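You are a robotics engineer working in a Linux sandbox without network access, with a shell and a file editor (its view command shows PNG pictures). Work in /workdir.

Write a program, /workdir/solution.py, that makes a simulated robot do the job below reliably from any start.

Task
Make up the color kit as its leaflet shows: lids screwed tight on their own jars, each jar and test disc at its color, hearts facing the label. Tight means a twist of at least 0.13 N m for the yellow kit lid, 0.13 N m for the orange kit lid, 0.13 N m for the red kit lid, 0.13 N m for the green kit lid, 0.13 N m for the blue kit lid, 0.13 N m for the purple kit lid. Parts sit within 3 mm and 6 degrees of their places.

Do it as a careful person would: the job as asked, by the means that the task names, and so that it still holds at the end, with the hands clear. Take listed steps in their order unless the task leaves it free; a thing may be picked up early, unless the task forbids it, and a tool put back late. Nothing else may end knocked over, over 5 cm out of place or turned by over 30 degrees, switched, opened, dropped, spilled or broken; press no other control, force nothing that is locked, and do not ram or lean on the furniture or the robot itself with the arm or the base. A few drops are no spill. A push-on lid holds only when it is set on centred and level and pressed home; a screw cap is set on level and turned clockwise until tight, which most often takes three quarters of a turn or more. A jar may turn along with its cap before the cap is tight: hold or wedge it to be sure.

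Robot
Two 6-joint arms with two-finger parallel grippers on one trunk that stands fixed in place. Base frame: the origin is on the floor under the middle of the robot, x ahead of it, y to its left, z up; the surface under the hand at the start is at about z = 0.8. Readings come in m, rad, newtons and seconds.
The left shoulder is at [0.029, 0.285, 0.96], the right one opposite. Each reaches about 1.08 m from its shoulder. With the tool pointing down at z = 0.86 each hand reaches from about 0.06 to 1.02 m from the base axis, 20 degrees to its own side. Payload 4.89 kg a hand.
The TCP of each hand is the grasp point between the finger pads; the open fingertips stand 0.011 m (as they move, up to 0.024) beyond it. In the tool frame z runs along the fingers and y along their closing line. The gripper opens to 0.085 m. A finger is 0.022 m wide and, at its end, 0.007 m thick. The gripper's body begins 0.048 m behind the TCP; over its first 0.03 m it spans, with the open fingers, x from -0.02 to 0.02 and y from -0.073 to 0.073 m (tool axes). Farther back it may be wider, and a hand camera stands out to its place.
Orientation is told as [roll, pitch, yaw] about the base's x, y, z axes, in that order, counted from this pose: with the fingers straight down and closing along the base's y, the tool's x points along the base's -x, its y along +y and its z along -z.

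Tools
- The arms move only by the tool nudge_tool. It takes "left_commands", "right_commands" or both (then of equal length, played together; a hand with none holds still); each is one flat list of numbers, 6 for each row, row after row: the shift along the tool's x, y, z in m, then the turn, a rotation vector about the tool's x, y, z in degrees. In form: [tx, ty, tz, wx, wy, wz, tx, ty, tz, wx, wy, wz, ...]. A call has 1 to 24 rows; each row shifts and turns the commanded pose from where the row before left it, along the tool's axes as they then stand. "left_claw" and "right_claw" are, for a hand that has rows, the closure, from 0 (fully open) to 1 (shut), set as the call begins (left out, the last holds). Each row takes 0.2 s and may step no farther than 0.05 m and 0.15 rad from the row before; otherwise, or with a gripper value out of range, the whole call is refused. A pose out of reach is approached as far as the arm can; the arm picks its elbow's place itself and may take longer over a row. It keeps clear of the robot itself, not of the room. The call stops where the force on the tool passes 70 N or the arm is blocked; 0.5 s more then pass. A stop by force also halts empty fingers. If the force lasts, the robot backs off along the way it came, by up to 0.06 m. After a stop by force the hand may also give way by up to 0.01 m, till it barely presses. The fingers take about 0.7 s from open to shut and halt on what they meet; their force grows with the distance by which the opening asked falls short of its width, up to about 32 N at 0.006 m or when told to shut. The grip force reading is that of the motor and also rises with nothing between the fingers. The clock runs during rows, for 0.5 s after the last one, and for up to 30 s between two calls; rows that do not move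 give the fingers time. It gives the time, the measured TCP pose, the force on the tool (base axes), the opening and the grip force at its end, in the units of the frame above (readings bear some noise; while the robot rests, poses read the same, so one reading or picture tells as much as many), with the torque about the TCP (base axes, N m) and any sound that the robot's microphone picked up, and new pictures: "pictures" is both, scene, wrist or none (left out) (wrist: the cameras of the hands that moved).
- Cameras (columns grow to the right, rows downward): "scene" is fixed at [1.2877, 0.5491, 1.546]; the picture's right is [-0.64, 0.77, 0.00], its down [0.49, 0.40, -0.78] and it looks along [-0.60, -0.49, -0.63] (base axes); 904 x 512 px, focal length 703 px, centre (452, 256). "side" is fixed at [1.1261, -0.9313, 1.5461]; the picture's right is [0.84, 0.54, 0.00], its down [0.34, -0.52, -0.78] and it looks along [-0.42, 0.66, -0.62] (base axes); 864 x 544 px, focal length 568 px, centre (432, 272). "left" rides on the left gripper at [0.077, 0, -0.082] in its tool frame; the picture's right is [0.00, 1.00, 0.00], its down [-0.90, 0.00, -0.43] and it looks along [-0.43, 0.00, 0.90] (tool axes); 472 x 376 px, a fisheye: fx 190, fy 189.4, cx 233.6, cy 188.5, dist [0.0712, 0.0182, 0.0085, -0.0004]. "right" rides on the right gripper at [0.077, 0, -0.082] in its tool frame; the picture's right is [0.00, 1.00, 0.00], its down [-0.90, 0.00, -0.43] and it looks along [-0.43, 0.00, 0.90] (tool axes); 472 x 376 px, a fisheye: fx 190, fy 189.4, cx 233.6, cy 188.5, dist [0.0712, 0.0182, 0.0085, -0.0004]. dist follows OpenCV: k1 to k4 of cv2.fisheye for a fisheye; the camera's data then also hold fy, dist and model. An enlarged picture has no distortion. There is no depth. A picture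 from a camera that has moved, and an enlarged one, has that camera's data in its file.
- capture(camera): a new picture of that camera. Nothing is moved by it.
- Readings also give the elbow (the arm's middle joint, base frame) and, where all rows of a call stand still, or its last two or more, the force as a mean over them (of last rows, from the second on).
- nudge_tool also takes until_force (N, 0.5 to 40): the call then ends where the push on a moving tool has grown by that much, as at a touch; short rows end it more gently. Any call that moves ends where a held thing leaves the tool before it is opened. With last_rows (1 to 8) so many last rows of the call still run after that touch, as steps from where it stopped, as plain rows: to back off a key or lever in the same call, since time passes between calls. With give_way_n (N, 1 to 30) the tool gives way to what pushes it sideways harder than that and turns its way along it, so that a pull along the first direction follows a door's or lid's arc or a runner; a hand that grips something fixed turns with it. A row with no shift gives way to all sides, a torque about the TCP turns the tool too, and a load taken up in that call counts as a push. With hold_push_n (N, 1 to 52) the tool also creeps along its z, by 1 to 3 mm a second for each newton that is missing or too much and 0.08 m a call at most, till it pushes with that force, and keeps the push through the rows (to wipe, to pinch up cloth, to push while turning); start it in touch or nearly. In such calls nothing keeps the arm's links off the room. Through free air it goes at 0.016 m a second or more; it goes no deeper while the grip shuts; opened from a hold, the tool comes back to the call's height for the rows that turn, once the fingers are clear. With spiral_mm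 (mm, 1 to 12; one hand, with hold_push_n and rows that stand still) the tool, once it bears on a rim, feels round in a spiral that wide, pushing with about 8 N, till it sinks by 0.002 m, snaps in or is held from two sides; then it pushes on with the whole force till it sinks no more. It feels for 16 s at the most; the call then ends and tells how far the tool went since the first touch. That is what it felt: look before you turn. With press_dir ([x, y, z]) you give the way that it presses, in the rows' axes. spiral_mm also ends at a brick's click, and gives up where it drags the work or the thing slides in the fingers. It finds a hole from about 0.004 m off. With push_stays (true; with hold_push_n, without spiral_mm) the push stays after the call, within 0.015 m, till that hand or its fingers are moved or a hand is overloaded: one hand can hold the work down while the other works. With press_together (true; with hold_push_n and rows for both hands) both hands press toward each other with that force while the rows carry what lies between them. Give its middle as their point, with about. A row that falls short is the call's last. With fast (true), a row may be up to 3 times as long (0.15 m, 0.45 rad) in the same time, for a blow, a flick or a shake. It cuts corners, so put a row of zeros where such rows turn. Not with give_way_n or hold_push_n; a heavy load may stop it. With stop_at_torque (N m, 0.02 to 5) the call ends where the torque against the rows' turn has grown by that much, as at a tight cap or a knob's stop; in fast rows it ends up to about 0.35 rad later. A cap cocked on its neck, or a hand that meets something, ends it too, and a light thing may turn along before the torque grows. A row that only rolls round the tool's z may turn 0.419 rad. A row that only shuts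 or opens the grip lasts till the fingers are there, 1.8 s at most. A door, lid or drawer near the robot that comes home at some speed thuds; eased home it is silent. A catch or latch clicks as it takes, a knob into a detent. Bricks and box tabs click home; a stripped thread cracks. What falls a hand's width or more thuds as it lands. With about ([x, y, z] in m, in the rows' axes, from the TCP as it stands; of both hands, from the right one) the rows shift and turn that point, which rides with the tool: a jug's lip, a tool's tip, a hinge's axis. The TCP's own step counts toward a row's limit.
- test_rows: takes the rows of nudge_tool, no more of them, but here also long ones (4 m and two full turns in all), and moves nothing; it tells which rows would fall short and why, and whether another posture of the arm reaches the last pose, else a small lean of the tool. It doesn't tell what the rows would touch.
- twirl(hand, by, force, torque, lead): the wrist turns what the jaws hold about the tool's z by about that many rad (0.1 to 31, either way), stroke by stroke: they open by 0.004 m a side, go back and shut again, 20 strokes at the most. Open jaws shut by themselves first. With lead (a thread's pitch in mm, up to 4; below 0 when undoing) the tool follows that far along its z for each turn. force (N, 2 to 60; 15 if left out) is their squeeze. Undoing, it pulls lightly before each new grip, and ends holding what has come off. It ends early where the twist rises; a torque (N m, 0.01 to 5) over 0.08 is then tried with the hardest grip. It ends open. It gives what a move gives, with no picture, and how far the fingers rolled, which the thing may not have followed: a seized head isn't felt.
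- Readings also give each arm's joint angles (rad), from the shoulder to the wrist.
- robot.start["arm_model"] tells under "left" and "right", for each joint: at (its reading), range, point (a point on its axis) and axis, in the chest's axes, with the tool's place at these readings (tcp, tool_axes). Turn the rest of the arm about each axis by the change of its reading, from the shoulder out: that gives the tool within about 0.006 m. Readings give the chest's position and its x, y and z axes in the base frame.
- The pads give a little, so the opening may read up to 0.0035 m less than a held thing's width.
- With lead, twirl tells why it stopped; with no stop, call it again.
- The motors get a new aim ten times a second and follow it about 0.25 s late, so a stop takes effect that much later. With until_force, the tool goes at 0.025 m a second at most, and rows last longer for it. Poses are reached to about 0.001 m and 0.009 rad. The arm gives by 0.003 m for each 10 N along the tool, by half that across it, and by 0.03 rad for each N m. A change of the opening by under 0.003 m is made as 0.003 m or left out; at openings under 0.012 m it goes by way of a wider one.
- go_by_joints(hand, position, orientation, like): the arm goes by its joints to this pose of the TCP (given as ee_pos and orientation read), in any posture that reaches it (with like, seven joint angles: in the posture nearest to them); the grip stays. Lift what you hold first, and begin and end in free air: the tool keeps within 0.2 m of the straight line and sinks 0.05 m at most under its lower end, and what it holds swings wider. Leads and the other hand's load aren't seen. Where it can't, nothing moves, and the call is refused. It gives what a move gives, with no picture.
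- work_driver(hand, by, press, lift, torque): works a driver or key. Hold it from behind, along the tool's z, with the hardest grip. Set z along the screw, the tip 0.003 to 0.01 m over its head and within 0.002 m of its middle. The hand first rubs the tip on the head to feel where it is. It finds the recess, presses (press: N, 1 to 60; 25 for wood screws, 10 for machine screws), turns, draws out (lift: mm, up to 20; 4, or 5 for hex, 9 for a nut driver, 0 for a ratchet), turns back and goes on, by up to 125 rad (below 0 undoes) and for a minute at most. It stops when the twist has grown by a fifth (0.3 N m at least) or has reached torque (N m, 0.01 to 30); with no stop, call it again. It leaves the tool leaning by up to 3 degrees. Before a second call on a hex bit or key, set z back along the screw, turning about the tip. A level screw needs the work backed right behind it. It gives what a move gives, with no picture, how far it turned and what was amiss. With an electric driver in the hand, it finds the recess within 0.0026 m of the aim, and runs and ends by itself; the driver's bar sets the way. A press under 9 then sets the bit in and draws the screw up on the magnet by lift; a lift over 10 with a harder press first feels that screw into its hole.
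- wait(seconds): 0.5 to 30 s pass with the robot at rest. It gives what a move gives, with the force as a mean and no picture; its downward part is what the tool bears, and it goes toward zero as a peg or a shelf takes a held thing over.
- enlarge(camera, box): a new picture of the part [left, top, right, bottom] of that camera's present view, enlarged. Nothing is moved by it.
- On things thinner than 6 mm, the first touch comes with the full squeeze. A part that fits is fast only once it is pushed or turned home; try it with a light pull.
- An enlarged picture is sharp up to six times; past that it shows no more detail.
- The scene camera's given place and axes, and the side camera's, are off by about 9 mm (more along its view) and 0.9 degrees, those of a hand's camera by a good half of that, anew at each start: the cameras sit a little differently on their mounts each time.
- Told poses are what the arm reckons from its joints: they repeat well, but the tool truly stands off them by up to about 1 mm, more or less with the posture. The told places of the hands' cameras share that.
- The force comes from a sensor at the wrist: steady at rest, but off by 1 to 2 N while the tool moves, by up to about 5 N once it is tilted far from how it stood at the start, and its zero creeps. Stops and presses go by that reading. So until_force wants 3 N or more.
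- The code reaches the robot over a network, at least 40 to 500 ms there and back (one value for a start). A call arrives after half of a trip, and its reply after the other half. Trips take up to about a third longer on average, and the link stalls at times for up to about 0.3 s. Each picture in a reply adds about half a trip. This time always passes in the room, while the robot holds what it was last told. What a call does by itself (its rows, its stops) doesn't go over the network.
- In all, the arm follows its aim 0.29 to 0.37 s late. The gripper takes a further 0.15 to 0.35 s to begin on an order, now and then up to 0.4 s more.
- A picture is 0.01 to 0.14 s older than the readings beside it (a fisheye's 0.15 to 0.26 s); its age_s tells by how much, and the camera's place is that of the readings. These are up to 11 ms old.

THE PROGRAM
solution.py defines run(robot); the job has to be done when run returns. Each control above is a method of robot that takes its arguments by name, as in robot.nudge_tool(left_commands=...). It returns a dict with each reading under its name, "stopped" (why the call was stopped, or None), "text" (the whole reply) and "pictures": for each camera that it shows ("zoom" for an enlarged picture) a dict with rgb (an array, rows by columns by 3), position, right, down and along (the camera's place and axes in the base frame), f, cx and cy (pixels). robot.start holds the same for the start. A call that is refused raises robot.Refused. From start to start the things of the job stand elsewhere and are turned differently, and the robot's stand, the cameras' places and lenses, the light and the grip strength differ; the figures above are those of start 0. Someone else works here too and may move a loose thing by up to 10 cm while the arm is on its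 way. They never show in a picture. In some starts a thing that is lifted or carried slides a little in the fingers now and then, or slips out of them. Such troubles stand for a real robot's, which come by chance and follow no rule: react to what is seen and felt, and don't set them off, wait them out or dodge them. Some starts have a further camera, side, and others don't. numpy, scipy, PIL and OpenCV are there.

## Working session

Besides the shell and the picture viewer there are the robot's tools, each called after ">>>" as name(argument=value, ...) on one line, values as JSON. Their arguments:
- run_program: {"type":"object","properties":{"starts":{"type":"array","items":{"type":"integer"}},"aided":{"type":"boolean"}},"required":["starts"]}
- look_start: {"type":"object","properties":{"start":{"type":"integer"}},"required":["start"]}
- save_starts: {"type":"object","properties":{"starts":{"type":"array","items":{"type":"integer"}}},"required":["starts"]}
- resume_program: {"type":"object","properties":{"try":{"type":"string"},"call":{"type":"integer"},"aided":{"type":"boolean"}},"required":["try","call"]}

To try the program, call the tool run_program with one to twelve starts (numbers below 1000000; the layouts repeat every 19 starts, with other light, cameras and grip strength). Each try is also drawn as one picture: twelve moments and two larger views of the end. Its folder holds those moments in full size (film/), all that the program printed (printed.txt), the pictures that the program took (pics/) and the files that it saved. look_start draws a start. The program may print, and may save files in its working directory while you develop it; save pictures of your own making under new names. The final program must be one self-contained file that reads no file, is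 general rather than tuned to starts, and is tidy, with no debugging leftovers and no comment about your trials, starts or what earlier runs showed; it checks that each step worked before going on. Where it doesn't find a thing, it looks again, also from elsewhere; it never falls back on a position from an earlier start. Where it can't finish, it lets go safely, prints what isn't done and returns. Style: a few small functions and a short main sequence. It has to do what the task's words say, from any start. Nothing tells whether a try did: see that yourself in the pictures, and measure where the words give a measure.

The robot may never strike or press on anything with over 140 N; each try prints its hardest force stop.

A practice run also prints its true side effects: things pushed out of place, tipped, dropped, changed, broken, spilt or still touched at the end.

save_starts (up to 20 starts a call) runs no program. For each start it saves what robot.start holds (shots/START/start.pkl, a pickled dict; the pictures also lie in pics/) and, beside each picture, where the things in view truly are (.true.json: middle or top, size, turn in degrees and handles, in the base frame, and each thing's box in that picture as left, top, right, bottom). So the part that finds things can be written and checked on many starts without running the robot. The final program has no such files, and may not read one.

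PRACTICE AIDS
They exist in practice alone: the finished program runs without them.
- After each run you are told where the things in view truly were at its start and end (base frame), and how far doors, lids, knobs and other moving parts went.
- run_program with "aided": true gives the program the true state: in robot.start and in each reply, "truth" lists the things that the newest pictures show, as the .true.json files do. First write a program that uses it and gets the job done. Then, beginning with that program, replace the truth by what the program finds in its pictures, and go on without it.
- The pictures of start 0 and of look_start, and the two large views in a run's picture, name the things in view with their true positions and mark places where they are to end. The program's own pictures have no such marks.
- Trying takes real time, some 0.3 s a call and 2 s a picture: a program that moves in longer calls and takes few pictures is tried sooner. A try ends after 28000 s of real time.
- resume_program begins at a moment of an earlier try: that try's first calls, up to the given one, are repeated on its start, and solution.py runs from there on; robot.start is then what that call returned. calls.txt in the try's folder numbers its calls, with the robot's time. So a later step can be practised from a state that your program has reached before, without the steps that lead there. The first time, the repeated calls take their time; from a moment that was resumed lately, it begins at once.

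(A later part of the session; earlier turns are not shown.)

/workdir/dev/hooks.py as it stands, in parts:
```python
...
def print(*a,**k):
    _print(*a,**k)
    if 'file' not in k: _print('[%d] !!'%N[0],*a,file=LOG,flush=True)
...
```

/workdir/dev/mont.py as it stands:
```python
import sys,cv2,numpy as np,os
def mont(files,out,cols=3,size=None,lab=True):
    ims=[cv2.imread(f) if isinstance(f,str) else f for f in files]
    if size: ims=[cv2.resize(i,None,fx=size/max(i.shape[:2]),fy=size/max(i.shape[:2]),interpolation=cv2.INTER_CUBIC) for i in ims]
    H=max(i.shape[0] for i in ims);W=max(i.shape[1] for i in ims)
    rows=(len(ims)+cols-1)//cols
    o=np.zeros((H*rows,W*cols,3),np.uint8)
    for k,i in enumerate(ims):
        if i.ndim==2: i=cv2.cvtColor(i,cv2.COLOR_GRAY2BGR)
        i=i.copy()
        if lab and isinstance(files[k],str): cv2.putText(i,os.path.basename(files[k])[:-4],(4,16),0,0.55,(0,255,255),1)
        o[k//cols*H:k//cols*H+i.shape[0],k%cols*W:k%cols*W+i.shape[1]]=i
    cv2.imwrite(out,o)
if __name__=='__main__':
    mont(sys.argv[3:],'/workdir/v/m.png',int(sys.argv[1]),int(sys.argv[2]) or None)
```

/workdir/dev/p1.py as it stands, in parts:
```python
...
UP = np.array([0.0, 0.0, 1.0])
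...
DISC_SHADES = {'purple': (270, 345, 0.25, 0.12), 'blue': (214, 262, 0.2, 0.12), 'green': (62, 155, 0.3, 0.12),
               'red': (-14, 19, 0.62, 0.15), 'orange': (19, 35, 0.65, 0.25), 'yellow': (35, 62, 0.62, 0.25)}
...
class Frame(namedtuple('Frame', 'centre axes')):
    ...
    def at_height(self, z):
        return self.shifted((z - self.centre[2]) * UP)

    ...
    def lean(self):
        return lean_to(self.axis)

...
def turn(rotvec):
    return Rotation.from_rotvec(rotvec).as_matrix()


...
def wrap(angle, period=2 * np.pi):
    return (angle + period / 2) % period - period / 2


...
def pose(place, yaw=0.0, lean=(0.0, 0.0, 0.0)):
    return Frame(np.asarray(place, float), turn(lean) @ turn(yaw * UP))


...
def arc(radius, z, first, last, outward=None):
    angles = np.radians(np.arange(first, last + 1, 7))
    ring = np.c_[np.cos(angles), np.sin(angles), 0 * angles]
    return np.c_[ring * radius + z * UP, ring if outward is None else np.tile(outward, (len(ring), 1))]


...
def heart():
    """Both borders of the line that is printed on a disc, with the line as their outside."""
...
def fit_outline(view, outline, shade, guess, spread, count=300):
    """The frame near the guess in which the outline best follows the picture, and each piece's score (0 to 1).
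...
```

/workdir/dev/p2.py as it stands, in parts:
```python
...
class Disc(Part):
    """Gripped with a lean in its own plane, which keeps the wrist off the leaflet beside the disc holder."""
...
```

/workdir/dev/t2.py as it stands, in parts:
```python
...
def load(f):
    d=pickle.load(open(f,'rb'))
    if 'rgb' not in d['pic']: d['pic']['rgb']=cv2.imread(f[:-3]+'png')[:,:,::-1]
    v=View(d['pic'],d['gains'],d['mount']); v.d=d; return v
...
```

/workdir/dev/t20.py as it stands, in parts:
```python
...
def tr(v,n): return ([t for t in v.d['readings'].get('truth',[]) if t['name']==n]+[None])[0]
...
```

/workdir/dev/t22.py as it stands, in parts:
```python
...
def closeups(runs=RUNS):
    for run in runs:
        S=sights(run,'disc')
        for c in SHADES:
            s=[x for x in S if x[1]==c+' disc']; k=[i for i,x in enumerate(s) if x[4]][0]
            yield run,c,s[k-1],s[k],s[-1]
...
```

View /workdir/v/m.png

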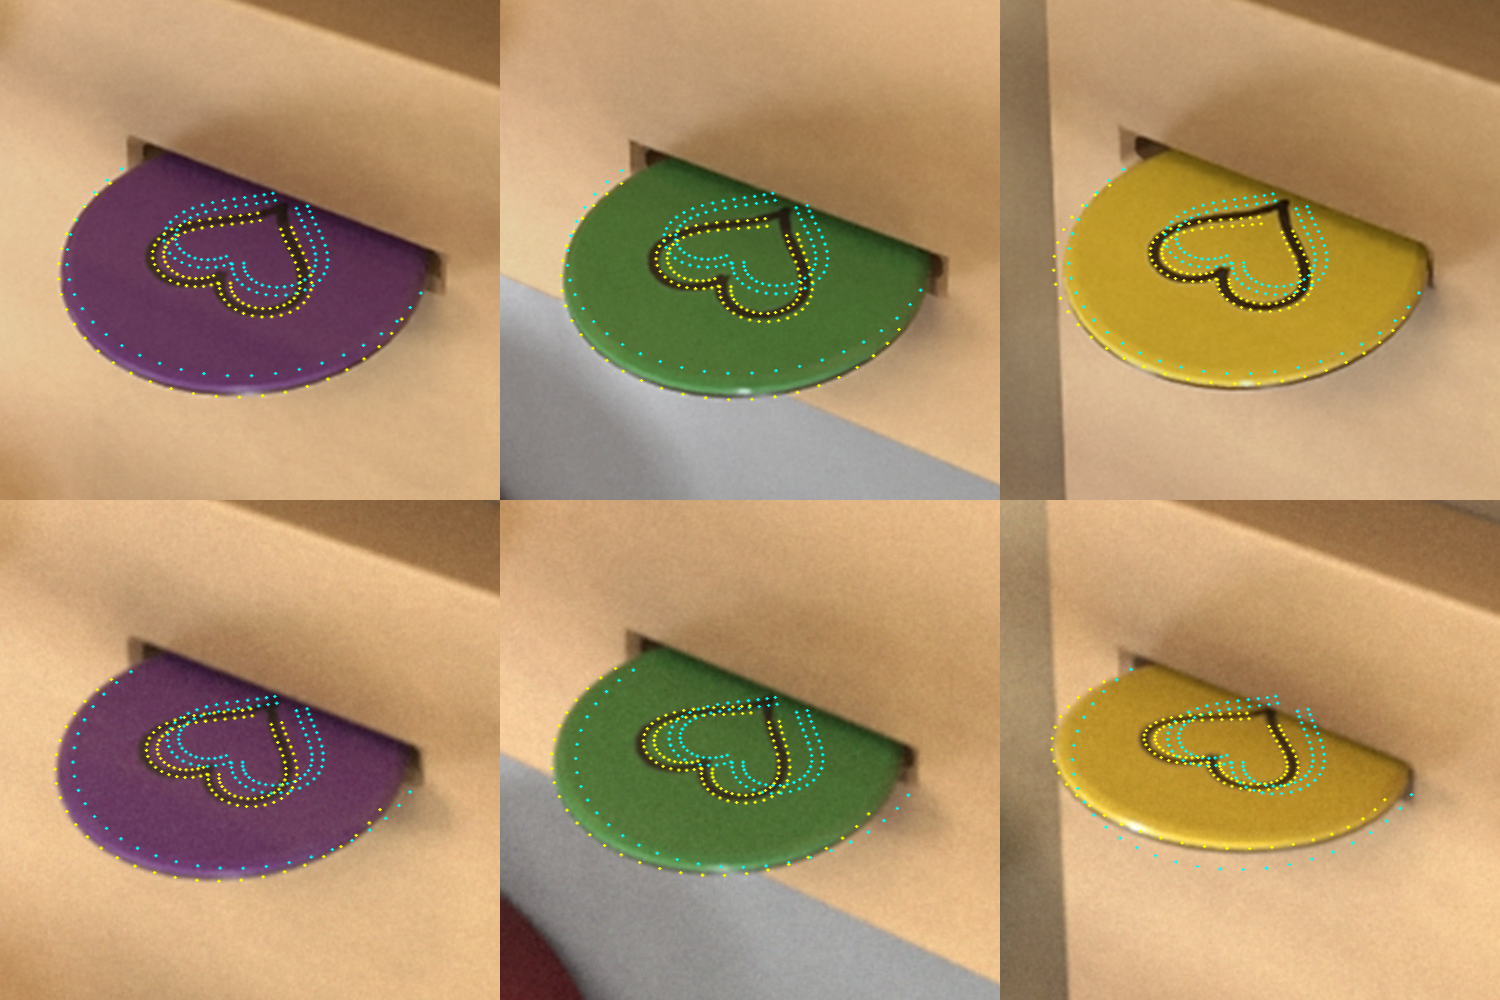

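```bash
cd /workdir/dev; cat > t23.py <<'E'
from t22 import *
E={}
for run,c,a,b,_ in closeups():
    v=load(a[0]); t=tr(v,c+' test disc')
    if not t: continue
    y=np.radians(t['yaw']+270); g=pose(np.array(t['centre'])+(0.002,0.001,0),y+0.02).at_height(0.826)
    f,s=fit_outline(v,Disc.outline,DISC_SHADES[c],g,(0.004,0.004,0.0001,0.06,0.06,0.1),150)
    e=np.r_[(f.centre-t['centre'])[:2]*1000,np.degrees(wrap(f.yaw-y)),np.degrees(f.lean@turn(f.yaw*UP))[:2],np.mean(s)]
    E.setdefault((run,v.d['side']),[]).append(e)
for k,e in E.items():
    e=np.array(e); print(k[0][4:],k[1][0],len(e),'mean',e.mean(0).round(1),'sd',e.std(0).round(1),'lean',e[:,4].round().astype(int))
E
time python3 t23.py; grep -h mount ../runs/019*/log.txt
```

```text
start21 l 6 mean [ 2.  -1.8 -1.3  1.2 -4.2  0.4] sd [0.5 0.7 0.2 3.  2.7 0.1] lean [-7 -5 -7 -4 -4  2]
start22 l 6 mean [ 2.4 -1.6 -1.7 -0.9 -4.2  0.4] sd [0.4 0.5 0.3 2.3 1.6 0.1] lean [-6 -4 -6 -1 -5 -3]
start24 l 6 mean [ 1.2 -1.7 -1.3 -1.5 -0.2  0.4] sd [0.4 0.3 0.6 5.8 3.8 0. ] lean [-6  0  6  0  2 -3]
start26 l 1 mean [ 0.7  0.  -1.2 -1.8 -6.5  0.3] sd [0. 0. 0. 0. 0. 0.] lean [-6]
start26 r 5 mean [ 1.4 -0.9 -1.  -1.1 -2.3  0.4] sd [0.2 0.7 0.4 1.8 4.6 0. ] lean [-1 -7 -6 -4  6]
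start27 l 5 mean [ 2.  -2.9 -1.7 -2.8 -3.3  0.4] sd [0.3 0.4 0.4 3.9 5.1 0. ] lean [-6 -5 -7 -6  7]
start27 r 1 mean [ 1.6 -1.4 -1.6  2.6 -3.8  0.4] sd [0. 0. 0. 0. 0. 0.] lean [-4]
start28 l 6 mean [ 0.7 -1.2 -1.1  1.  -2.7  0.4] sd [0.2 0.5 0.4 3.3 4.5 0.1] lean [-6 -5 -6 -1 -5  6]
start30 l 5 mean [ 1.6 -2.1 -2.  -3.4 -2.8  0.4] sd [0.6 0.5 0.2 3.8 3.8 0.1] lean [-7 -5 -6  0  3]
start30 r 1 mean [ 0.8 -0.1 -2.8  6.7 -4.   0.4] sd [0. 0. 0. 0. 0. 0.] lean [-4]
start31 l 6 mean [ 2.4 -0.5 -1.4 -0.  -4.3  0.4] sd [0.5 0.4 0.5 4.1 2.4 0.1] lean [-7 -5 -6  1 -5 -3]
start34 l 5 mean [ 0.5 -0.6 -1.8  0.9 -3.6  0.4] sd [0.5 0.6 0.5 2.4 2.3 0. ] lean [-6 -4 -4 -4  1]
start34 r 1 mean [ 0.7  0.2 -2.1  5.  -3.6  0.4] sd [0. 0. 0. 0. 0. 0.] lean [-4]
start35 l 6 mean [ 1.4 -1.5 -1.1 -0.8 -1.2  0.4] sd [0.3 0.8 0.5 3.6 3.9 0.1] lean [-7  0  5 -3 -4  2]
start36 l 6 mean [ 2.3 -1.3 -1.5 -0.5 -4.1  0.4] sd [0.5 0.4 1.  5.1 2.7 0.1] lean [-7 -5 -6 -4 -5  1]
start42 l 6 mean [ 1.  -0.6 -1.5 -1.7 -2.3  0.3] sd [0.6 0.7 0.9 3.4 3.4 0.1] lean [-6  1 -6  1 -5  2]
[15] mount [-0.0006 -0.0021  0.0011  0.005  -0.0011 -0.0024] 0.06 [6, 6, 6, 6, 6]
[32] mount [ 0.0042  0.001  -0.0084 -0.0009  0.0043  0.0017] 0.09 [6, 6, 6, 6, 6]
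[232]     l [40, 0.2] [564.0, 23.7, 867.6] y30.5 t0.4 F [-0.4, -0.1, 4.0] Tz 0.01 w 0.0233 row 8 (): the torque grew by the amount  
[239]     l [40, 0.2] [563.5, 22.1, 867.8] y130.0 t0.4 F [-1.6, 0.5, 4.8] Tz 0.01 w 0.0228 row 2 (): the torque grew by the amount  
[287]     l [40, 0.2] [564.4, 78.0, 867.8] y-78.2 t1.1 F [0.0, 1.9, 5.2] Tz -0.02 w 0.0216 row 14 (): the torque grew by the amount 
[294]     l [40, 0.2] [563.4, 77.6, 867.6] y132.8 t0.6 F [-0.7, 0.1, 5.3] Tz 0.01 w 0.0211 row 2 (): the torque grew by the amount  
[333]     l [40, 0.2] [565.8, 133.8, 867.5] y-71.9 t0.6 F [0.1, -0.5, 5.2] Tz -0.01 w 0.0211 row 14 (): the torque grew by the amount 
[340]     l [40, 0.2] [563.6, 132.7, 867.9] y142.7 t0.5 F [-0.6, 0.7, 5.3] Tz 0.02 w 0.0144 row 2 (): the torque grew by the amount  
[415]     l [40, 0.2] [648.1, 23.0, 867.7] y-76.4 t1.2 F [0.9, -0.2, 3.0] Tz -0.01 w 0.0211 row 14 (): the torque grew by the amount 
[422]     l [40, 0.2] [647.6, 21.9, 867.7] y120.6 t0.6 F [1.4, 0.5, 2.4] Tz 0.01 w 0.0211 row 3 (): the torque grew by the amount  
[473]     l [40, 0.2] [647.9, 74.6, 867.5] y-59.4 t0.7 F [-0.7, -0.6, 5.5] Tz 0.01 w 0.0245 row 13 (): the torque grew by the amount 
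[480]     l [40, 0.2] [647.4, 73.0, 867.5] y139.2 t0.6 F [-0.5, -0.7, 4.4] Tz 0.01 w 0.0199 row 2 (): the torque grew by the amount  
[519]     l [40, 0.2] [650.9, 129.6, 867.7] y-67.0 t0.5 F [-0.1, 0.1, 4.7] Tz -0.01 w 0.0209 row 14 (): the torque grew by the amount 
[526]     l [40, 0.2] [649.9, 129.8, 867.8] y143.4 t0.4 F [-1.1, 0.7, 4.7] Tz -0.02 w 0.0209 row 2 (): the torque grew by the amount  
[15] mount [-0.0013  0.0012 -0.005   0.0079 -0.0008 -0.0052] 0.06 [6, 6, 6, 6, 6]
[32] mount [-0.0039 -0.0035  0.0039 -0.0025 -0.0064  0.0056] 0.1 [6, 6, 6, 6, 6]
[223]     l [40, 0.2] [558.2, -62.8, 868.1] y-87.4 t0.7 F [-0.7, -0.5, 4.9] Tz -0.02 w 0.0208 row 14 (): the torque grew by the amount 
[230]     l [40, 0.2] [555.7, -63.2, 868.2] y123.2 t0.3 F [-0.7, 0.2, 4.5] Tz -0.02 w 0.0216 row 2 (): the torque grew by the amount  
[278]     l [40, 0.2] [561.2, -8.0, 867.9] y-81.2 t0.6 F [-0.4, 0.6, 3.0] Tz 0.01 w 0.0289 row 14 (): the torque grew by the amount 
[285]     l [40, 0.2] [559.0, -8.0, 867.8] y127.2 t0.4 F [-2.8, 0.3, 8.7] Tz -0.06 w 0.0235 row 2 (): the torque grew by the amount  
[327]     l [40, 0.2] [565.8, 43.4, 868.1] y-63.0 t0.3 F [-2.0, 0.9, 5.7] Tz -0.02 w 0.0213 row 13 (): the torque grew by the amount 
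[334]     l [40, 0.2] [564.9, 44.3, 868.1] y132.4 t0.5 F [-2.6, 0.3, 6.2] Tz -0.06 w 0.0224 row 2 (): the torque grew by the amount  
[399]     l [40, 0.2] [642.4, -71.7, 867.9] y-86.0 t0.6 F [-0.4, -0.2, 2.6] Tz -0.01 w 0.0275 row 14 (): the torque grew by the amount 
[406]     l [40, 0.2] [641.2, -73.0, 867.9] y128.7 t0.2 F [-0.9, -0.6, 3.7] Tz -0.03 w 0.0216 row 2 (): the torque grew by the amount  
[455]     l [40, 0.2] [645.2, -17.4, 868.3] y-80.2 t0.4 F [-1.8, 1.3, 3.8] Tz -0.03 w 0.0216 row 14 (): the torque grew by the amount 
[462]     l [40, 0.2] [645.2, -18.3, 868.1] y132.7 t0.6 F [-1.9, 0.2, 5.6] Tz -0.04 w 0.0197 row 2 (): the torque grew by the amount  
[503]     l [40, 0.2] [651.4, 36.7, 867.7] y-65.5 t0.7 F [-0.4, 0.0, 4.6] Tz 0.01 w 0.0308 row 14 (): the torque grew by the amount 
[510]     l [40, 0.2] [648.7, 35.7, 868.4] y136.7 t0.4 F [-3.7, -1.8, 3.8] Tz 0.01 w 0.0159 row 2 (): the torque grew by the amount  
[15] mount [ 0.0007 -0.0047  0.0051  0.0055 -0.0015  0.0016] 0.09 [6, 6, 6, 6, 6]
[32] mount [-0.0004 -0.003  -0.0067 -0.0041  0.0043 -0.0049] 0.14 [6, 6, 6, 6, 6]
[248]     l [40, 0.2] [524.9, -28.3, 867.9] y-91.1 t0.8 F [-2.1, 1.5, 5.4] Tz -0.02 w 0.0208 row 14 (): the torque grew by the amount 
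[255]     l [40, 0.2] [522.6, -27.6, 868.0] y124.1 t0.4 F [-1.5, 1.4, 3.5] Tz -0.01 w 0.0216 row 2 (): the torque grew by the amount  
[303]     l [40, 0.2] [524.5, 27.6, 867.8] y-82.4 t1.0 F [0.4, 2.1, 7.4] Tz -0.02 w 0.0236 row 14 (): the torque grew by the amount 
[310]     l [40, 0.2] [522.4, 28.6, 867.7] y127.9 t0.7 F [-1.5, 0.7, 6.6] Tz -0.02 w 0.0228 row 2 (): the torque grew by the amount  
[349]     l [40, 0.2] [525.6, 82.8, 867.9] y-82.6 t0.9 F [-0.4, 0.3, 6.4] Tz -0.03 w 0.0212 row 14 (): the torque grew by the amount 
[356]     l [40, 0.2] [522.6, 84.0, 868.2] y129.2 t0.4 F [-0.6, 0.4, 2.7] Tz -0.01 w 0.0204 row 3 (): the torque grew by the amount  
[399]     l [40, 0.2] [606.6, -29.4, 867.6] y-89.8 t1.2 F [-1.0, 0.2, 6.4] Tz -0.02 w 0.0208 row 14 (): the torque grew by the amount 
[406]     l [40, 0.2] [602.4, -28.9, 868.2] y128.3 t0.7 F [-1.4, 0.4, 5.0] Tz -0.05 w 0.02 row 2 (): the torque grew by the amount  
[455]     l [40, 0.2] [608.0, 26.2, 867.8] y-79.4 t0.9 F [-1.1, -0.5, 6.3] Tz -0.04 w 0.0204 row 14 (): the torque grew by the amount 
[462]     l [40, 0.2] [604.9, 25.5, 867.8] y133.6 t0.5 F [-1.9, -0.3, 4.4] Tz -0.04 w 0.0204 row 2 (): the torque grew by the amount  
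[508]     l [40, 0.2] [606.3, 80.0, 868.0] y130.4 t0.6 F [-0.6, 0.3, 4.9] Tz -0.01 w 0.0204 row 3 (): the torque grew by the amount  
[515]     l [40, 0.2] [607.9, 79.3, 867.9] y139.0 t0.2 F [-0.2, -0.9, 1.7] Tz 0.02 w 0.0228 row 2 (): the torque grew by the amount  
[15] mount [-0.0052  0.0028  0.004  -0.0014  0.0051  0.0029] 0.08 [6, 6, 6, 6, 6]
[32] mount [-0.0049 -0.0098 -0.0066 -0.007  -0.0002 -0.0061] 0.08 [6, 6, 6, 6, 6]
[235]     l [40, 0.2] [594.8, -35.4, 867.2] y-75.4 t0.8 F [-0.3, 1.5, 6.9] Tz 0.0 w 0.0224 row 14 (): the torque grew by the amount 
[243]     l [40, 0.2] [592.0, -34.9, 867.3] y126.3 t0.3 F [-2.0, 1.7, 4.0] Tz 0.01 w 0.0212 row 2 (): the torque grew by the amount  
[293]     l [40, 0.2] [652.6, -41.7, 867.1] y-83.4 t0.8 F [1.2, 1.3, 2.7] Tz 0.0 w 0.024 row 14 (): the torque grew by the amount 
[300]     l [40, 0.2] [649.0, -41.1, 866.3] y128.7 t0.5 F [-1.9, 2.1, 7.0] Tz -0.02 w 0.0292 row 2 (): the torque grew by the amount  
[340]     l [40, 0.2] [708.6, -47.8, 867.5] y-80.1 t0.9 F [-2.0, 3.2, 7.0] Tz -0.02 w 0.0188 row 14 (): the torque grew by the amount 
[348]     l [40, 0.2] [707.0, -47.8, 867.6] y120.6 t0.9 F [-0.4, 2.4, 3.9] Tz 0.0 w 0.0204 row 3 (): the torque grew by the amount  
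[396]     r [40, 0.2] [586.4, -118.9, 867.7] y-21.6 t0.6 F [-2.0, -0.9, 5.8] Tz -0.05 w 0.0192 row 14 (): the torque grew by the amount 
[404]     r [40, 0.2] [585.1, -118.7, 867.7] y177.2 t0.2 F [-1.5, 0.8, 5.1] Tz -0.04 w 0.0184 row 2 (): the torque grew by the amount  
[454]     l [40, 0.2] [643.8, -128.1, 867.3] y-77.9 t0.8 F [-1.4, 3.1, 3.6] Tz 0.01 w 0.02 row 13 (): the torque grew by the amount 
[461]     l [40, 0.2] [642.6, -127.8, 866.9] y124.9 t0.3 F [-0.9, 1.3, 7.1] Tz -0.02 w 0.022 row 2 (): the torque grew by the amount  
[503]     l [40, 0.2] [703.9, -136.1, 866.2] y-74.2 t1.1 F [-0.2, 1.2, 1.9] Tz 0.03 w 0.0332 row 14 (): the torque grew by the amount 
[510]     l [40, 0.2] [701.9, -135.7, 866.8] y125.0 t0.2 F [-1.6, 2.0, 5.4] Tz -0.03 w 0.0232 row 2 (): the torque grew by the amount  
[16] mount [-0.0007  0.0033 -0.0067 -0.0011  0.0026  0.0076] 0.12 [6, 6, 6, 6, 6]
[35] mount [ 0.0037 -0.0006 -0.0062  0.0077  0.0043 -0.0064] 0.09 [6, 6, 6, 6, 6]
[235]     l [40, 0.2] [663.9, -28.9, 867.5] y-66.9 t0.4 F [-0.2, 0.9, 4.6] Tz -0.01 w 0.0273 row 13 (): the torque grew by the amount 
[242]     l [40, 0.2] [663.0, -30.1, 867.8] y131.3 t0.2 F [-1.3, 1.9, 6.5] Tz -0.02 w 0.0218 row 2 (): the torque grew by the amount  
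[293]     l [40, 0.2] [668.5, 25.5, 868.0] y-82.2 t0.3 F [-2.3, 0.8, 5.4] Tz -0.04 w 0.0199 row 14 (): the torque grew by the amount 
[300]     l [40, 0.2] [667.2, 25.7, 866.5] y134.1 t0.5 F [-1.4, 0.5, 3.1] Tz 0.0 w 0.0339 row 2 (): the torque grew by the amount  
[340]     l [40, 0.2] [673.1, 81.2, 867.6] y-74.8 t0.6 F [-0.6, 0.2, 6.7] Tz -0.04 w 0.0222 row 14 (): the torque grew by the amount 
[347]     l [40, 0.2] [672.3, 81.7, 867.5] y140.8 t0.3 F [-3.6, 1.2, 8.7] Tz -0.02 w 0.0257 row 2 (): the torque grew by the amount  
[395]     r [40, 0.2] [745.6, -33.1, 867.5] y-32.5 t0.6 F [-2.2, -1.1, 4.5] Tz -0.02 w 0.0215 row 14 (): the torque grew by the amount 
[403]     r [40, 0.2] [745.8, -33.5, 867.0] y-179.4 t0.4 F [-0.7, 0.2, 3.2] Tz -0.01 w 0.0273 row 2 (): the torque grew by the amount  
[470]     l [40, 0.2] [752.0, 20.5, 867.7] y-78.4 t0.8 F [0.6, 0.4, 5.8] Tz -0.03 w 0.023 row 14 (): the torque grew by the amount 
[485]     l [40, 0.2] [750.4, 19.3, 867.5] y137.6 t0.3 F [-1.6, 0.2, 3.6] Tz -0.03 w 0.0238 row 2 (): the torque grew by the amount  
[492]     l [40, 0.2] [752.0, 19.6, 867.4] y138.0 t0.4 F [-0.4, 1.2, 3.6] Tz -0.02 w 0.0281 row 2 (): the torque grew by the amount  
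[543]     l [40, 0.2] [755.8, 75.2, 868.4] y-71.7 t1.0 F [-2.2, 0.0, 6.5] Tz -0.01 w 0.0148 row 14 (): the torque grew by the amount 
[550]     l [40, 0.2] [754.6, 74.5, 868.0] y141.3 t0.7 F [1.1, -0.1, 4.6] Tz -0.03 w 0.0203 row 2 (): the torque grew by the amount  
[15] mount [ 0.0047 -0.0028  0.0059 -0.0018  0.0146 -0.0006] 0.09 [6, 6, 6, 6, 6]
[32] mount [ 0.0043 -0.0043 -0.0053  0.0052  0.0083  0.0009] 0.1 [6, 6, 6, 6, 6]
[222]     l [40, 0.2] [554.9, -80.5, 867.1] y-98.5 t1.5 F [-0.6, 0.1, 4.1] Tz 0.01 w 0.0211 row 15 (): the torque grew by the amount 
[229]     l [40, 0.2] [553.2, -80.6, 867.1] y123.3 t0.1 F [-1.8, 0.8, 4.6] Tz -0.02 w 0.0208 row 2 (): the torque grew by the amount  
[279]     l [40, 0.2] [557.9, -27.8, 866.8] y-77.5 t1.0 F [-1.5, 0.1, 5.9] Tz -0.01 w 0.0232 row 14 (): the torque grew by the amount 
[287]     l [40, 0.2] [556.1, -27.8, 867.1] y127.5 t0.3 F [-2.3, 1.2, 5.4] Tz -0.04 w 0.0227 row 2 (): the torque grew by the amount  
[326]     l [40, 0.2] [557.7, 27.8, 867.8] y-80.1 t0.9 F [-2.7, 1.7, 4.6] Tz -0.01 w 0.0147 row 14 (): the torque grew by the amount 
[333]     l [40, 0.2] [555.7, 26.9, 867.9] y127.0 t0.3 F [-7.2, -1.2, 8.0] Tz 0.01 w 0.0168 row 2 (): the torque grew by the amount  
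[380]     r [40, 0.2] [640.3, -83.1, 868.1] y-34.1 t1.0 F [-0.5, 1.1, 4.5] Tz -0.02 w 0.0211 row 14 (): the torque grew by the amount 
[387]     r [40, 0.2] [637.1, -82.8, 866.9] y-179.9 t0.6 F [-0.8, 0.6, 3.6] Tz -0.02 w 0.0336 row 2 (): the torque grew by the amount  
[439]     l [40, 0.2] [641.5, -30.4, 867.1] y-83.4 t1.0 F [-0.5, 0.4, 4.3] Tz -0.02 w 0.0232 row 14 (): the torque grew by the amount 
[446]     l [40, 0.2] [639.0, -31.1, 867.3] y130.1 t0.9 F [-1.7, 0.9, 8.6] Tz -0.05 w 0.02 row 2 (): the torque grew by the amount  
[486]     l [40, 0.2] [643.2, 24.0, 867.3] y-82.5 t1.5 F [0.0, 1.2, 3.9] Tz -0.01 w 0.0208 row 14 (): the torque grew by the amount 
[493]     l [40, 0.2] [641.1, 24.2, 866.0] y129.4 t0.5 F [-0.4, -0.8, 1.7] Tz 0.0 w 0.0336 row 3 (): the torque grew by the amount  
[15] mount [ 0.0007 -0.0016  0.0134  0.0085  0.0042  0.0009] 0.08 [5, 6, 4, 6, 6]
[32] mount [ 0.0027 -0.0002 -0.0036  0.0036  0.0062  0.0036] 0.06 [6, 6, 6, 6, 6]
[228]     l [40, 0.2] [602.7, -79.5, 869.1] y-88.0 t1.2 F [1.0, 0.2, 1.8] Tz 0.0 w 0.024 row 14 (): the torque grew by the amount 
[235]     l [40, 0.2] [600.8, -78.7, 868.4] y125.4 t0.5 F [-0.3, 0.5, 3.9] Tz -0.01 w 0.024 row 2 (): the torque grew by the amount  
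[284]     l [40, 0.2] [602.7, -24.0, 868.9] y-85.1 t0.7 F [-2.1, 0.8, 6.4] Tz -0.02 w 0.0144 row 14 (): the torque grew by the amount 
[291]     l [40, 0.2] [601.5, -23.7, 868.7] y130.3 t0.7 F [-1.8, 1.1, 5.8] Tz -0.04 w 0.0208 row 2 (): the torque grew by the amount  
[330]     l [40, 0.2] [605.7, 32.0, 868.1] y-82.6 t0.9 F [0.6, -0.2, 2.1] Tz 0.0 w 0.0259 row 14 (): the torque grew by the amount 
[337]     l [40, 0.2] [603.8, 32.3, 868.3] y133.7 t0.2 F [-1.0, 0.8, 3.6] Tz -0.01 w 0.0272 row 2 (): the torque grew by the amount  
[383]     r [40, 0.2] [684.8, -78.4, 867.4] y-32.9 t0.7 F [-1.4, -0.1, 6.1] Tz 0.0 w 0.0179 row 14 (): the torque grew by the amount 
[391]     r [40, 0.2] [682.8, -77.7, 867.2] y178.8 t0.2 F [-2.1, -0.7, 7.1] Tz -0.05 w 0.0218 row 2 (): the torque grew by the amount  
[442]     l [40, 0.2] [684.8, -26.8, 868.7] y-59.6 t1.1 F [0.6, 0.8, 2.5] Tz -0.01 w 0.0237 row 13 (): the torque grew by the amount 
[449]     l [40, 0.2] [682.4, -26.8, 868.4] y131.9 t0.4 F [-1.2, 0.8, 3.2] Tz -0.03 w 0.0272 row 2 (): the torque grew by the amount  
[499]     l [40, 0.2] [686.7, 28.1, 868.4] y-77.2 t1.4 F [-0.2, 0.4, 4.8] Tz -0.02 w 0.0208 row 14 (): the torque grew by the amount 
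[506]     l [40, 0.2] [684.9, 28.3, 868.7] y134.5 t0.5 F [-0.6, -0.1, 5.1] Tz -0.03 w 0.0173 row 2 (): the torque grew by the amount  
[15] mount [-0.0033 -0.0013 -0.0105 -0.0088  0.008   0.0027] 0.1 [6, 6, 6, 6, 6]
[34] mount [-0.0018 -0.0001 -0.0033 -0.0101  0.0081  0.0049] 0.07 [6, 6, 6, 6, 6]
[276]     l [40, 0.2] [657.4, 70.7, 867.6] y-70.5 t0.7 F [-2.5, 2.4, 6.1] Tz -0.04 w 0.0216 row 14 (): the torque grew by the amount 
[283]     l [40, 0.2] [655.9, 71.0, 867.3] y138.9 t0.2 F [-1.8, 1.8, 6.1] Tz -0.05 w 0.0184 row 2 (): the torque grew by the amount  
[334]     l [40, 0.2] [659.6, 125.2, 866.9] y-47.6 t0.5 F [-4.0, 1.0, 6.3] Tz -0.01 w 0.0256 row 13 (): the torque grew by the amount 
[341]     l [40, 0.2] [659.0, 124.6, 867.1] y143.5 t0.5 F [-3.4, 1.7, 7.8] Tz -0.06 w 0.0212 row 2 (): the torque grew by the amount  
[381]     l [40, 0.2] [663.5, 179.6, 867.6] y-62.1 t0.8 F [-3.2, 1.1, 6.0] Tz -0.03 w 0.0227 row 14 (): the torque grew by the amount 
[388]     l [40, 0.2] [662.8, 179.5, 867.5] y148.1 t0.4 F [-1.7, 0.5, 6.7] Tz -0.06 w 0.0212 row 2 (): the torque grew by the amount  
[431]     l [40, 0.2] [740.1, 64.3, 867.4] y-69.5 t0.6 F [-2.0, 1.5, 5.0] Tz -0.02 w 0.022 row 14 (): the torque grew by the amount 
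[438]     l [40, 0.2] [739.6, 65.1, 867.1] y138.9 t0.3 F [-0.4, 2.4, 4.0] Tz -0.02 w 0.0281 row 2 (): the torque grew by the amount  
[477]     l [40, 0.2] [746.0, 175.8, 867.5] y-66.4 t0.5 F [-2.9, 2.6, 6.2] Tz -0.06 w 0.0202 row 14 (): the torque grew by the amount 
[484]     l [40, 0.2] [745.0, 175.2, 867.4] y150.4 t0.4 F [-3.2, 1.7, 5.0] Tz -0.04 w 0.0223 row 2 (): the torque grew by the amount  
[839]     l [40, 0.2] [748.1, 118.7, 867.6] y-69.7 t0.4 F [-0.1, 0.5, 4.5] Tz 0.01 w 0.0212 row 14 (): the torque grew by the amount 
[846]     l [40, 0.2] [746.4, 118.5, 867.5] y143.1 t0.2 F [-4.6, -1.9, 9.5] Tz -0.01 w 0.0184 row 2 (): the torque grew by the amount  
[16] mount [ 0.0032  0.0004  0.0061  0.0118  0.003  -0.0103] 0.09 [6, 6, 6, 6, 6]
[33] mount [ 0.0004 -0.001   0.0058 -0.0023  0.0019  0.0016] 0.08 [6, 6, 6, 6, 6]
[248]     l [40, 0.2] [605.1, -80.3, 867.1] y-88.8 t0.9 F [-0.4, 1.1, 5.2] Tz -0.05 w 0.0225 row 14 (): the torque grew by the amount 
[255]     l [40, 0.2] [602.4, -80.7, 867.1] y124.8 t0.5 F [-2.7, 1.6, 6.4] Tz -0.08 w 0.0227 row 2 (): the torque grew by the amount  
[305]     l [40, 0.2] [605.6, -25.2, 866.8] y-86.8 t1.3 F [-1.3, 0.9, 5.0] Tz -0.03 w 0.0227 row 14 (): the torque grew by the amount 
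[313]     l [40, 0.2] [603.9, -24.9, 866.8] y128.8 t0.7 F [-1.4, 0.5, 7.4] Tz -0.07 w 0.0232 row 2 (): the torque grew by the amount  
[353]     l [40, 0.2] [606.3, 30.4, 867.3] y-80.6 t1.0 F [-1.8, 1.0, 7.3] Tz -0.07 w 0.0215 row 14 (): the torque grew by the amount 
[361]     l [40, 0.2] [605.3, 29.4, 867.1] y133.8 t0.3 F [-1.6, 1.4, 4.1] Tz -0.05 w 0.0227 row 2 (): the torque grew by the amount  
[410]     r [40, 0.2] [683.4, -83.7, 867.9] y-17.4 t1.2 F [-0.4, -0.4, 4.2] Tz -0.06 w 0.028 row 13 (): the torque grew by the amount 
[417]     r [40, 0.2] [681.5, -82.8, 868.0] y177.2 t0.3 F [-3.1, -1.2, 7.6] Tz -0.1 w 0.0232 row 2 (): the torque grew by the amount  
[465]     l [40, 0.2] [686.2, -29.7, 867.0] y-80.1 t0.8 F [0.2, 0.0, 2.3] Tz -0.02 w 0.0255 row 14 (): the torque grew by the amount 
[472]     l [40, 0.2] [684.1, -30.3, 867.2] y133.4 t0.4 F [-1.1, 0.3, 3.9] Tz -0.03 w 0.0192 row 2 (): the torque grew by the amount  
[512]     l [40, 0.2] [687.1, 24.6, 867.0] y-77.7 t1.3 F [-0.5, 0.6, 5.0] Tz -0.01 w 0.0213 row 14 (): the torque grew by the amount 
[520]     l [40, 0.2] [685.8, 24.1, 866.7] y123.6 t0.4 F [-1.1, -0.2, 3.4] Tz -0.02 w 0.0245 row 3 (): the torque grew by the amount  
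[15] mount [ 0.0035  0.0016 -0.0055 -0.0067  0.0064 -0.0072] 0.13 [6, 6, 6, 6, 6]
[32] mount [ 0.0004  0.0057  0.0006 -0.0062 -0.003   0.0129] 0.06 [6, 6, 6, 6, 6]
[262]     l [40, 0.2] [554.5, -29.2, 867.7] y-87.1 t0.8 F [-0.8, 0.8, 3.6] Tz -0.02 w 0.02 row 14 (): the torque grew by the amount 
[269]     l [40, 0.2] [553.8, -30.0, 867.2] y127.2 t0.2 F [-0.1, 0.0, 3.8] Tz -0.01 w 0.0275 row 2 (): the torque grew by the amount  
[317]     l [40, 0.2] [555.9, 26.3, 867.8] y-82.0 t0.2 F [-3.0, 2.2, 5.4] Tz -0.04 w 0.0184 row 14 (): the torque grew by the amount 
[324]     l [40, 0.2] [555.2, 25.4, 867.2] y129.7 t0.2 F [-4.2, 0.0, 7.0] Tz -0.01 w 0.0239 row 2 (): the torque grew by the amount  
[363]     l [40, 0.2] [557.6, 81.1, 867.8] y-79.6 t0.8 F [1.1, 0.6, 5.5] Tz 0.01 w 0.02 row 14 (): the torque grew by the amount 
[370]     l [40, 0.2] [556.2, 80.4, 867.7] y134.4 t0.8 F [-1.1, 0.8, 2.1] Tz 0.02 w 0.0216 row 2 (): the torque grew by the amount  
[413]     l [40, 0.2] [636.4, -33.7, 867.7] y-82.6 t0.4 F [-1.8, 1.6, 4.8] Tz 0.02 w 0.0209 row 14 (): the torque grew by the amount 
[420]     l [40, 0.2] [636.8, -35.0, 867.6] y98.4 t0.3 F [0.3, 0.5, 4.3] Tz 0.02 w 0.0248 row 3 (): the torque grew by the amount  
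[469]     l [40, 0.2] [639.0, 20.7, 867.6] y-78.3 t0.6 F [-3.2, 1.0, 7.1] Tz -0.03 w 0.0187 row 14 (): the torque grew by the amount 
[477]     l [40, 0.2] [639.6, 20.2, 866.7] y134.7 t0.2 F [-0.8, -0.2, 3.5] Tz 0.02 w 0.0331 row 2 (): the torque grew by the amount  
[517]     l [40, 0.2] [641.8, 75.9, 867.0] y-76.1 t0.7 F [-1.3, 0.0, 3.8] Tz 0.0 w 0.0284 row 14 (): the torque grew by the amount 
[524]     l [40, 0.2] [641.4, 76.3, 867.8] y137.9 t0.4 F [-2.6, 0.5, 6.0] Tz -0.01 w 0.0209 row 2 (): the torque grew by the amount  
[15] mount [-0.0009 -0.0019 -0.002  -0.0079 -0.001   0.0106] 0.1 [6, 6, 6, 6, 6]
[34] mount [-0.0015  0.0004  0.0069  0.0026  0.002   0.0037] 0.09 [6, 6, 6, 6, 6]
[225]     l [40, 0.2] [506.2, -30.6, 867.6] y-107.2 t0.9 F [-1.1, 2.0, 10.3] Tz -0.05 w 0.0224 row 14 (): the torque grew by the amount 
[233]     l [40, 0.2] [504.5, -30.9, 867.9] y124.7 t0.3 F [-0.3, 0.6, 2.1] Tz 0.02 w 0.0216 row 2 (): the torque grew by the amount  
[281]     l [40, 0.2] [507.3, 24.5, 867.8] y-86.2 t0.4 F [-1.0, 1.5, 3.7] Tz 0.0 w 0.0208 row 14 (): the torque grew by the amount 
[288]     l [40, 0.2] [506.3, 24.4, 867.9] y128.4 t0.1 F [-0.5, 0.6, 3.3] Tz 0.01 w 0.02 row 2 (): the torque grew by the amount  
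[327]     l [40, 0.2] [508.7, 79.8, 867.8] y-78.5 t0.3 F [-0.3, 1.6, 5.7] Tz -0.01 w 0.0188 row 14 (): the torque grew by the amount 
[334]     l [40, 0.2] [508.3, 79.7, 867.4] y132.4 t0.4 F [-3.6, 1.6, 11.2] Tz -0.08 w 0.0224 row 2 (): the torque grew by the amount  
[378]     l [40, 0.2] [589.0, -33.6, 868.0] y-87.4 t0.5 F [-1.4, 3.4, 5.7] Tz -0.04 w 0.0208 row 14 (): the torque grew by the amount 
[385]     l [40, 0.2] [588.6, -34.5, 867.6] y127.8 t0.3 F [-1.5, 1.0, 4.6] Tz -0.03 w 0.0204 row 2 (): the torque grew by the amount  
[434]     l [40, 0.2] [590.6, 21.4, 867.2] y-83.7 t1.2 F [-1.0, 0.5, 9.2] Tz -0.07 w 0.0232 row 14 (): the torque grew by the amount 
[442]     l [40, 0.2] [589.8, 20.8, 867.4] y132.5 t0.3 F [-0.5, 1.5, 4.0] Tz -0.01 w 0.0276 row 2 (): the torque grew by the amount  
[481]     l [40, 0.2] [593.1, 76.9, 867.1] y-78.7 t0.9 F [1.0, 0.6, 3.2] Tz -0.01 w 0.0324 row 14 (): the torque grew by the amount 
[488]     l [40, 0.2] [592.1, 75.7, 867.8] y137.7 t0.4 F [-1.3, 0.7, 5.8] Tz -0.03 w 0.0196 row 2 (): the torque grew by the amount  
[16] mount [0.0002 0.0034 0.0019 0.005  0.0022 0.007 ] 0.1 [6, 6, 6, 6, 6]
[33] mount [ 0.0023 -0.0004  0.0055 -0.0069 -0.0117 -0.0066] 0.11 [6, 6, 6, 6, 6]
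[224]     l [40, 0.2] [480.0, 22.4, 867.2] y-86.6 t0.4 F [0.1, 1.7, 2.5] Tz -0.01 w 0.0276 row 14 (): the torque grew by the amount 
[231]     l [40, 0.2] [477.3, 22.0, 867.5] y124.1 t0.3 F [-2.4, 1.7, 3.2] Tz -0.01 w 0.0204 row 2 (): the torque grew by the amount  
[332]     l [40, 0.2] [472.4, 133.3, 865.0] y-95.7 t0.7 F [-1.6, 0.8, 7.9] Tz -0.04 w 0.0335 row 14 (): the torque grew by the amount 
[340]     l [40, 0.2] [472.3, 134.8, 866.8] y137.7 t0.2 F [-0.8, 0.8, 2.5] Tz 0.0 w 0.0284 row 2 (): the torque grew by the amount  
[403]     l [40, 0.2] [558.2, 27.2, 866.8] y-63.0 t0.7 F [-1.7, 0.9, 3.4] Tz -0.01 w 0.0281 row 13 (): the torque grew by the amount 
[410]     l [40, 0.2] [556.9, 27.3, 867.1] y131.6 t0.2 F [-2.7, -0.1, 7.5] Tz -0.06 w 0.0228 row 2 (): the torque grew by the amount  
[456]     l [40, 0.2] [555.5, 83.1, 867.5] y-79.9 t0.4 F [-3.6, 1.8, 5.6] Tz -0.02 w 0.0184 row 14 (): the torque grew by the amount 
[463]     l [40, 0.2] [554.4, 83.1, 867.5] y133.4 t0.3 F [-2.0, 0.5, 3.3] Tz -0.01 w 0.0212 row 2 (): the torque grew by the amount  
[506]     l [40, 0.2] [556.8, 137.4, 867.2] y-70.0 t0.9 F [-5.1, 1.2, 8.7] Tz -0.05 w 0.0228 row 14 (): the torque grew by the amount 
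[514]     l [40, 0.2] [554.3, 138.4, 867.1] y142.0 t0.3 F [-1.6, 0.2, 5.0] Tz -0.05 w 0.0212 row 2 (): the torque grew by the amount  
real	0m12.245s
user	0m12.022s
sys	0m0.419s
```

```bash
cd /workdir/dev; cat > t23.py <<'E'
from t22 import *
D=[]
for run,c,a,b,_ in closeups():
    v=load(a[0]); t=tr(v,c+' test disc')
    if t: D.append((run,c,v,t))
def model(r,x,hz,a0=-10,a1=190):
    return [(None,arc(r,x,a0,a1)[:,[2,0,1,5,3,4]]),(None,heart()+[0,0,hz+0.00085,0,0,0])]
if __name__=='__main__':
 for r,x,hz,sz in (0.01587,-0.001,0.0011,0.001),(0.01587,-0.001,0.0011,0.0001),(0.01587,-0.0005,0.0006,0.0001),(0.0156,-0.001,0.0011,0.001),(0.0156,-0.001,0.0011,0.0001),(0.0156,-0.001,0.0006,0.0001):
  E=[]
  for run,c,v,t in D:
    y=np.radians(t['yaw']+270); g=pose(np.array(t['centre'])+(0.002,0.001,0),y+0.02).at_height(0.826)
    f,s=fit_outline(v,model(r,x,hz),DISC_SHADES[c],g,(0.004,0.004,sz,0.06,0.06,0.1),150)
    E.append(np.r_[(f.centre-t['centre'])*1000,np.degrees(wrap(f.yaw-y)),np.degrees(f.lean@turn(f.yaw*UP))[:2],100*np.array(s)])
  e=np.array(E); print(r,x,hz,sz,'mean',e.mean(0).round(1),'sd',e.std(0).round(1))
E
time python3 t23.py
```

```text
0.01587 -0.001 0.0011 0.001 mean [ 0.8 -1.5 -0.9 -0.8  5.4 -1.9 43.6 57. ] sd [ 0.7  0.8  0.4  0.9  2.8  3.9 11.7  8.3]
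0.01587 -0.001 0.0011 0.0001 mean [ 0.  -0.8 -0.  -0.3  4.6 -1.7 41.8 57.8] sd [ 0.7  0.8  0.   0.8  2.7  3.9 11.9  7.8]
0.01587 -0.0005 0.0006 0.0001 mean [ 0.4 -0.9 -0.  -0.8  3.2 -2.1 44.1 61.1] sd [ 0.7  0.8  0.   0.6  3.1  3.7 12.9  6.7]
0.0156 -0.001 0.0011 0.001 mean [-0.4 -0.5  0.5 -0.9  5.2 -2.  44.1 58.4] sd [ 0.7  0.8  0.5  1.   2.8  3.8 12.   8. ]
0.0156 -0.001 0.0011 0.0001 mean [ 0.1 -0.9  0.  -1.2  5.7 -2.  45.9 57.3] sd [ 0.7  0.8  0.   1.2  2.6  3.8 10.7  8.2]
0.0156 -0.001 0.0006 0.0001 mean [ 0.5 -1.1 -0.  -0.6  4.3 -0.9 41.  57.2] sd [ 0.7  0.8  0.   1.   2.7  3.7 11.3  8.1]
real	1m15.213s
user	1m12.047s
sys	0m3.168s
```

```bash
cd /workdir/runs; for s in 24 34 42; do echo "-- $s"; grep -h -B6 -A7 'not in the fingers' 019_start$s/log.txt | grep -v -e ' rack ' | sed -E 's/ Tz \S+//; s/F \[[^]]*\]//; s/\(.true., //' | cut -c1-150; done; echo; grep -c 'left the tool' 019*/log.txt | tr '\n' ' '
```

```text
-- 24
[35] == purple jar clock 51.4 real 126
[39]   sight 2.4 [616.8, 298.4, 819.0] y-152.1 t0.9  [616.0, 297.0, 820.0], -73.0, 0)
[42]   sight 1.9 [616.6, 297.1, 820.3] y178.9 t0.9  [616.0, 297.0, 820.0], -73.0, 0)
[44]     l [4] [616.1, 296.7, 842.0] y60.1 t1.0  w 0.0524  
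[45]     l [] [616.0, 296.7, 842.0] y60.1 t1.0  w 0.0  
[46] !! purple jar: not in the fingers
[47]     l [] [615.6, 296.8, 861.5] y60.1 t1.0  w 0.0528  
[52]   sight 0.0 [521.0, -25.7, 827.9] y-179.9 t1.6  [616.0, 208.0, 820.0], -71.0, 0)
[52]   seated purple jar False None
[57]   sight 2.4 [616.1, 208.3, 819.5] y151.8 t0.6  [616.0, 208.0, 820.0], -71.0, 0)
[60]   sight 2.0 [615.7, 207.7, 820.5] y-179.6 t0.8  [616.0, 208.0, 820.0], -71.0, 0)
[62]     l [4] [615.3, 206.9, 841.5] y104.9 t0.6  w 0.0524  
-- 34
[158] == yellow jar clock 234.9 real 712
[163]   sight 3.4 [638.5, 180.7, 818.6] y132.6 t0.9  [639.0, 181.0, 820.0], 31.0, 0)
[166]   sight 2.3 [638.1, 181.0, 821.1] y-179.9 t0.5  [639.0, 181.0, 820.0], 31.0, 0)
[168]     l [4] [637.2, 180.7, 842.9] y60.1 t0.7  w 0.0525  
[169]     l [] [637.2, 180.7, 843.1] y60.1 t0.7  w 0.0367  
[170]     l [] [637.6, 180.4, 862.4] y60.1 t0.7  w 0.0 row 2 (): the held thing left the tool;  
[171] !! yellow jar: not in the fingers
[172]     l [] [637.2, 180.7, 863.3] y60.1 t0.7  w 0.0525  
[177]   sight 0.0 [680.8, 34.3, 828.0] y179.4 t0.9  [643.0, 181.0, 820.0], 41.0, 0)
[177]   seated yellow jar False None
[182]   sight 3.4 [642.3, 181.1, 819.6] y137.5 t0.8  [643.0, 181.0, 820.0], 41.0, 0)
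[185]   sight 2.2 [641.4, 180.6, 821.8] y-179.7 t0.3  [643.0, 181.0, 820.0], 41.0, 0)
[187]     l [4] [640.9, 180.5, 843.9] y75.1 t0.6  w 0.0525  
--
[597]   sight 0.2 [801.3, -267.6, 826.2] y-101.4 t0.0 roll 0.0 lean -0.0 [705.0, -277.0, 826.0], -93.0, 6)
[604]   sight 1.6 [708.3, -280.1, 823.2] y174.4 t7.9 roll -5.0 lean -6.2 [705.0, -277.0, 826.0], -93.0, 6)
[606]     l [4] [707.2, -264.3, 847.1] y84.3 t34.9  w 0.0135  
[607]     l [] [707.6, -264.2, 847.2] y84.4 t34.9  w 0.0015  
[608]     l [] [707.6, -264.3, 867.2] y84.3 t34.9  w 0.0 row 2 (): the held thing left the tool;  
[609] !! green disc: not in the fingers
[610]     l [] [707.6, -264.3, 867.1] y84.3 t34.9  w 0.014  
[615]   sight 0.4 [554.5, 23.3, 824.4] y-179.7 t6.3 roll -3.2 lean 5.5 [705.0, -278.0, 826.0], -94.0, 6)
[615]   seated green disc False None
[622]   sight 1.8 [706.0, -276.3, 826.2] y176.3 t5.0 roll 2.3 lean 4.4 [705.0, -278.0, 826.0], -94.0, 6)
[623]   sight 0.3 [801.3, -267.4, 826.1] y-101.0 t0.1 roll 0.0 lean 0.0 [705.0, -278.0, 826.0], -94.0, 6)
-- 42
[345]   seated green lid True [ 1.2  0.1 -1.7]
[345] == red lid clock 525.9 real 1679
[353]   sight 1.9 [411.1, -255.2, 812.6] y115.8 t0.5  
[356]   sight 1.9 [410.3, -255.9, 811.9] y179.7 t0.4  
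[358]     l [4] [410.3, -256.0, 831.3] y-15.2 t0.4  w 0.0528  
[359]     l [] [410.3, -256.0, 831.2] y-15.2 t0.4  w 0.0  
[360] !! red lid: not in the fingers
[361]     l [] [410.2, -255.9, 851.4] y-15.2 t0.4  w 0.0528  
[366]   sight 0.0 [556.6, 27.0, 828.9] y179.3 t5.7  
[366]   seated red lid False None
[370]   sight 1.9 [411.2, -201.1, 812.4] y133.2 t0.5  
[371]   sight 0.0 [569.9, 40.7, 808.6] y-139.8 t14.5  
[374]   sight 1.9 [410.0, -201.7, 812.0] y179.5 t0.3  

019_start21/log.txt:5 019_start22/log.txt:4 019_start24/log.txt:3 019_start26/log.txt:5 019_start27/log.txt:4 019_start28/log.txt:4 019_start30/log.txt:3 019_start31/log.txt:2 019_start34/log.txt:5 019_start35/log.txt:2 019_start36/log.txt:4 019_start42/log.txt:6 
```

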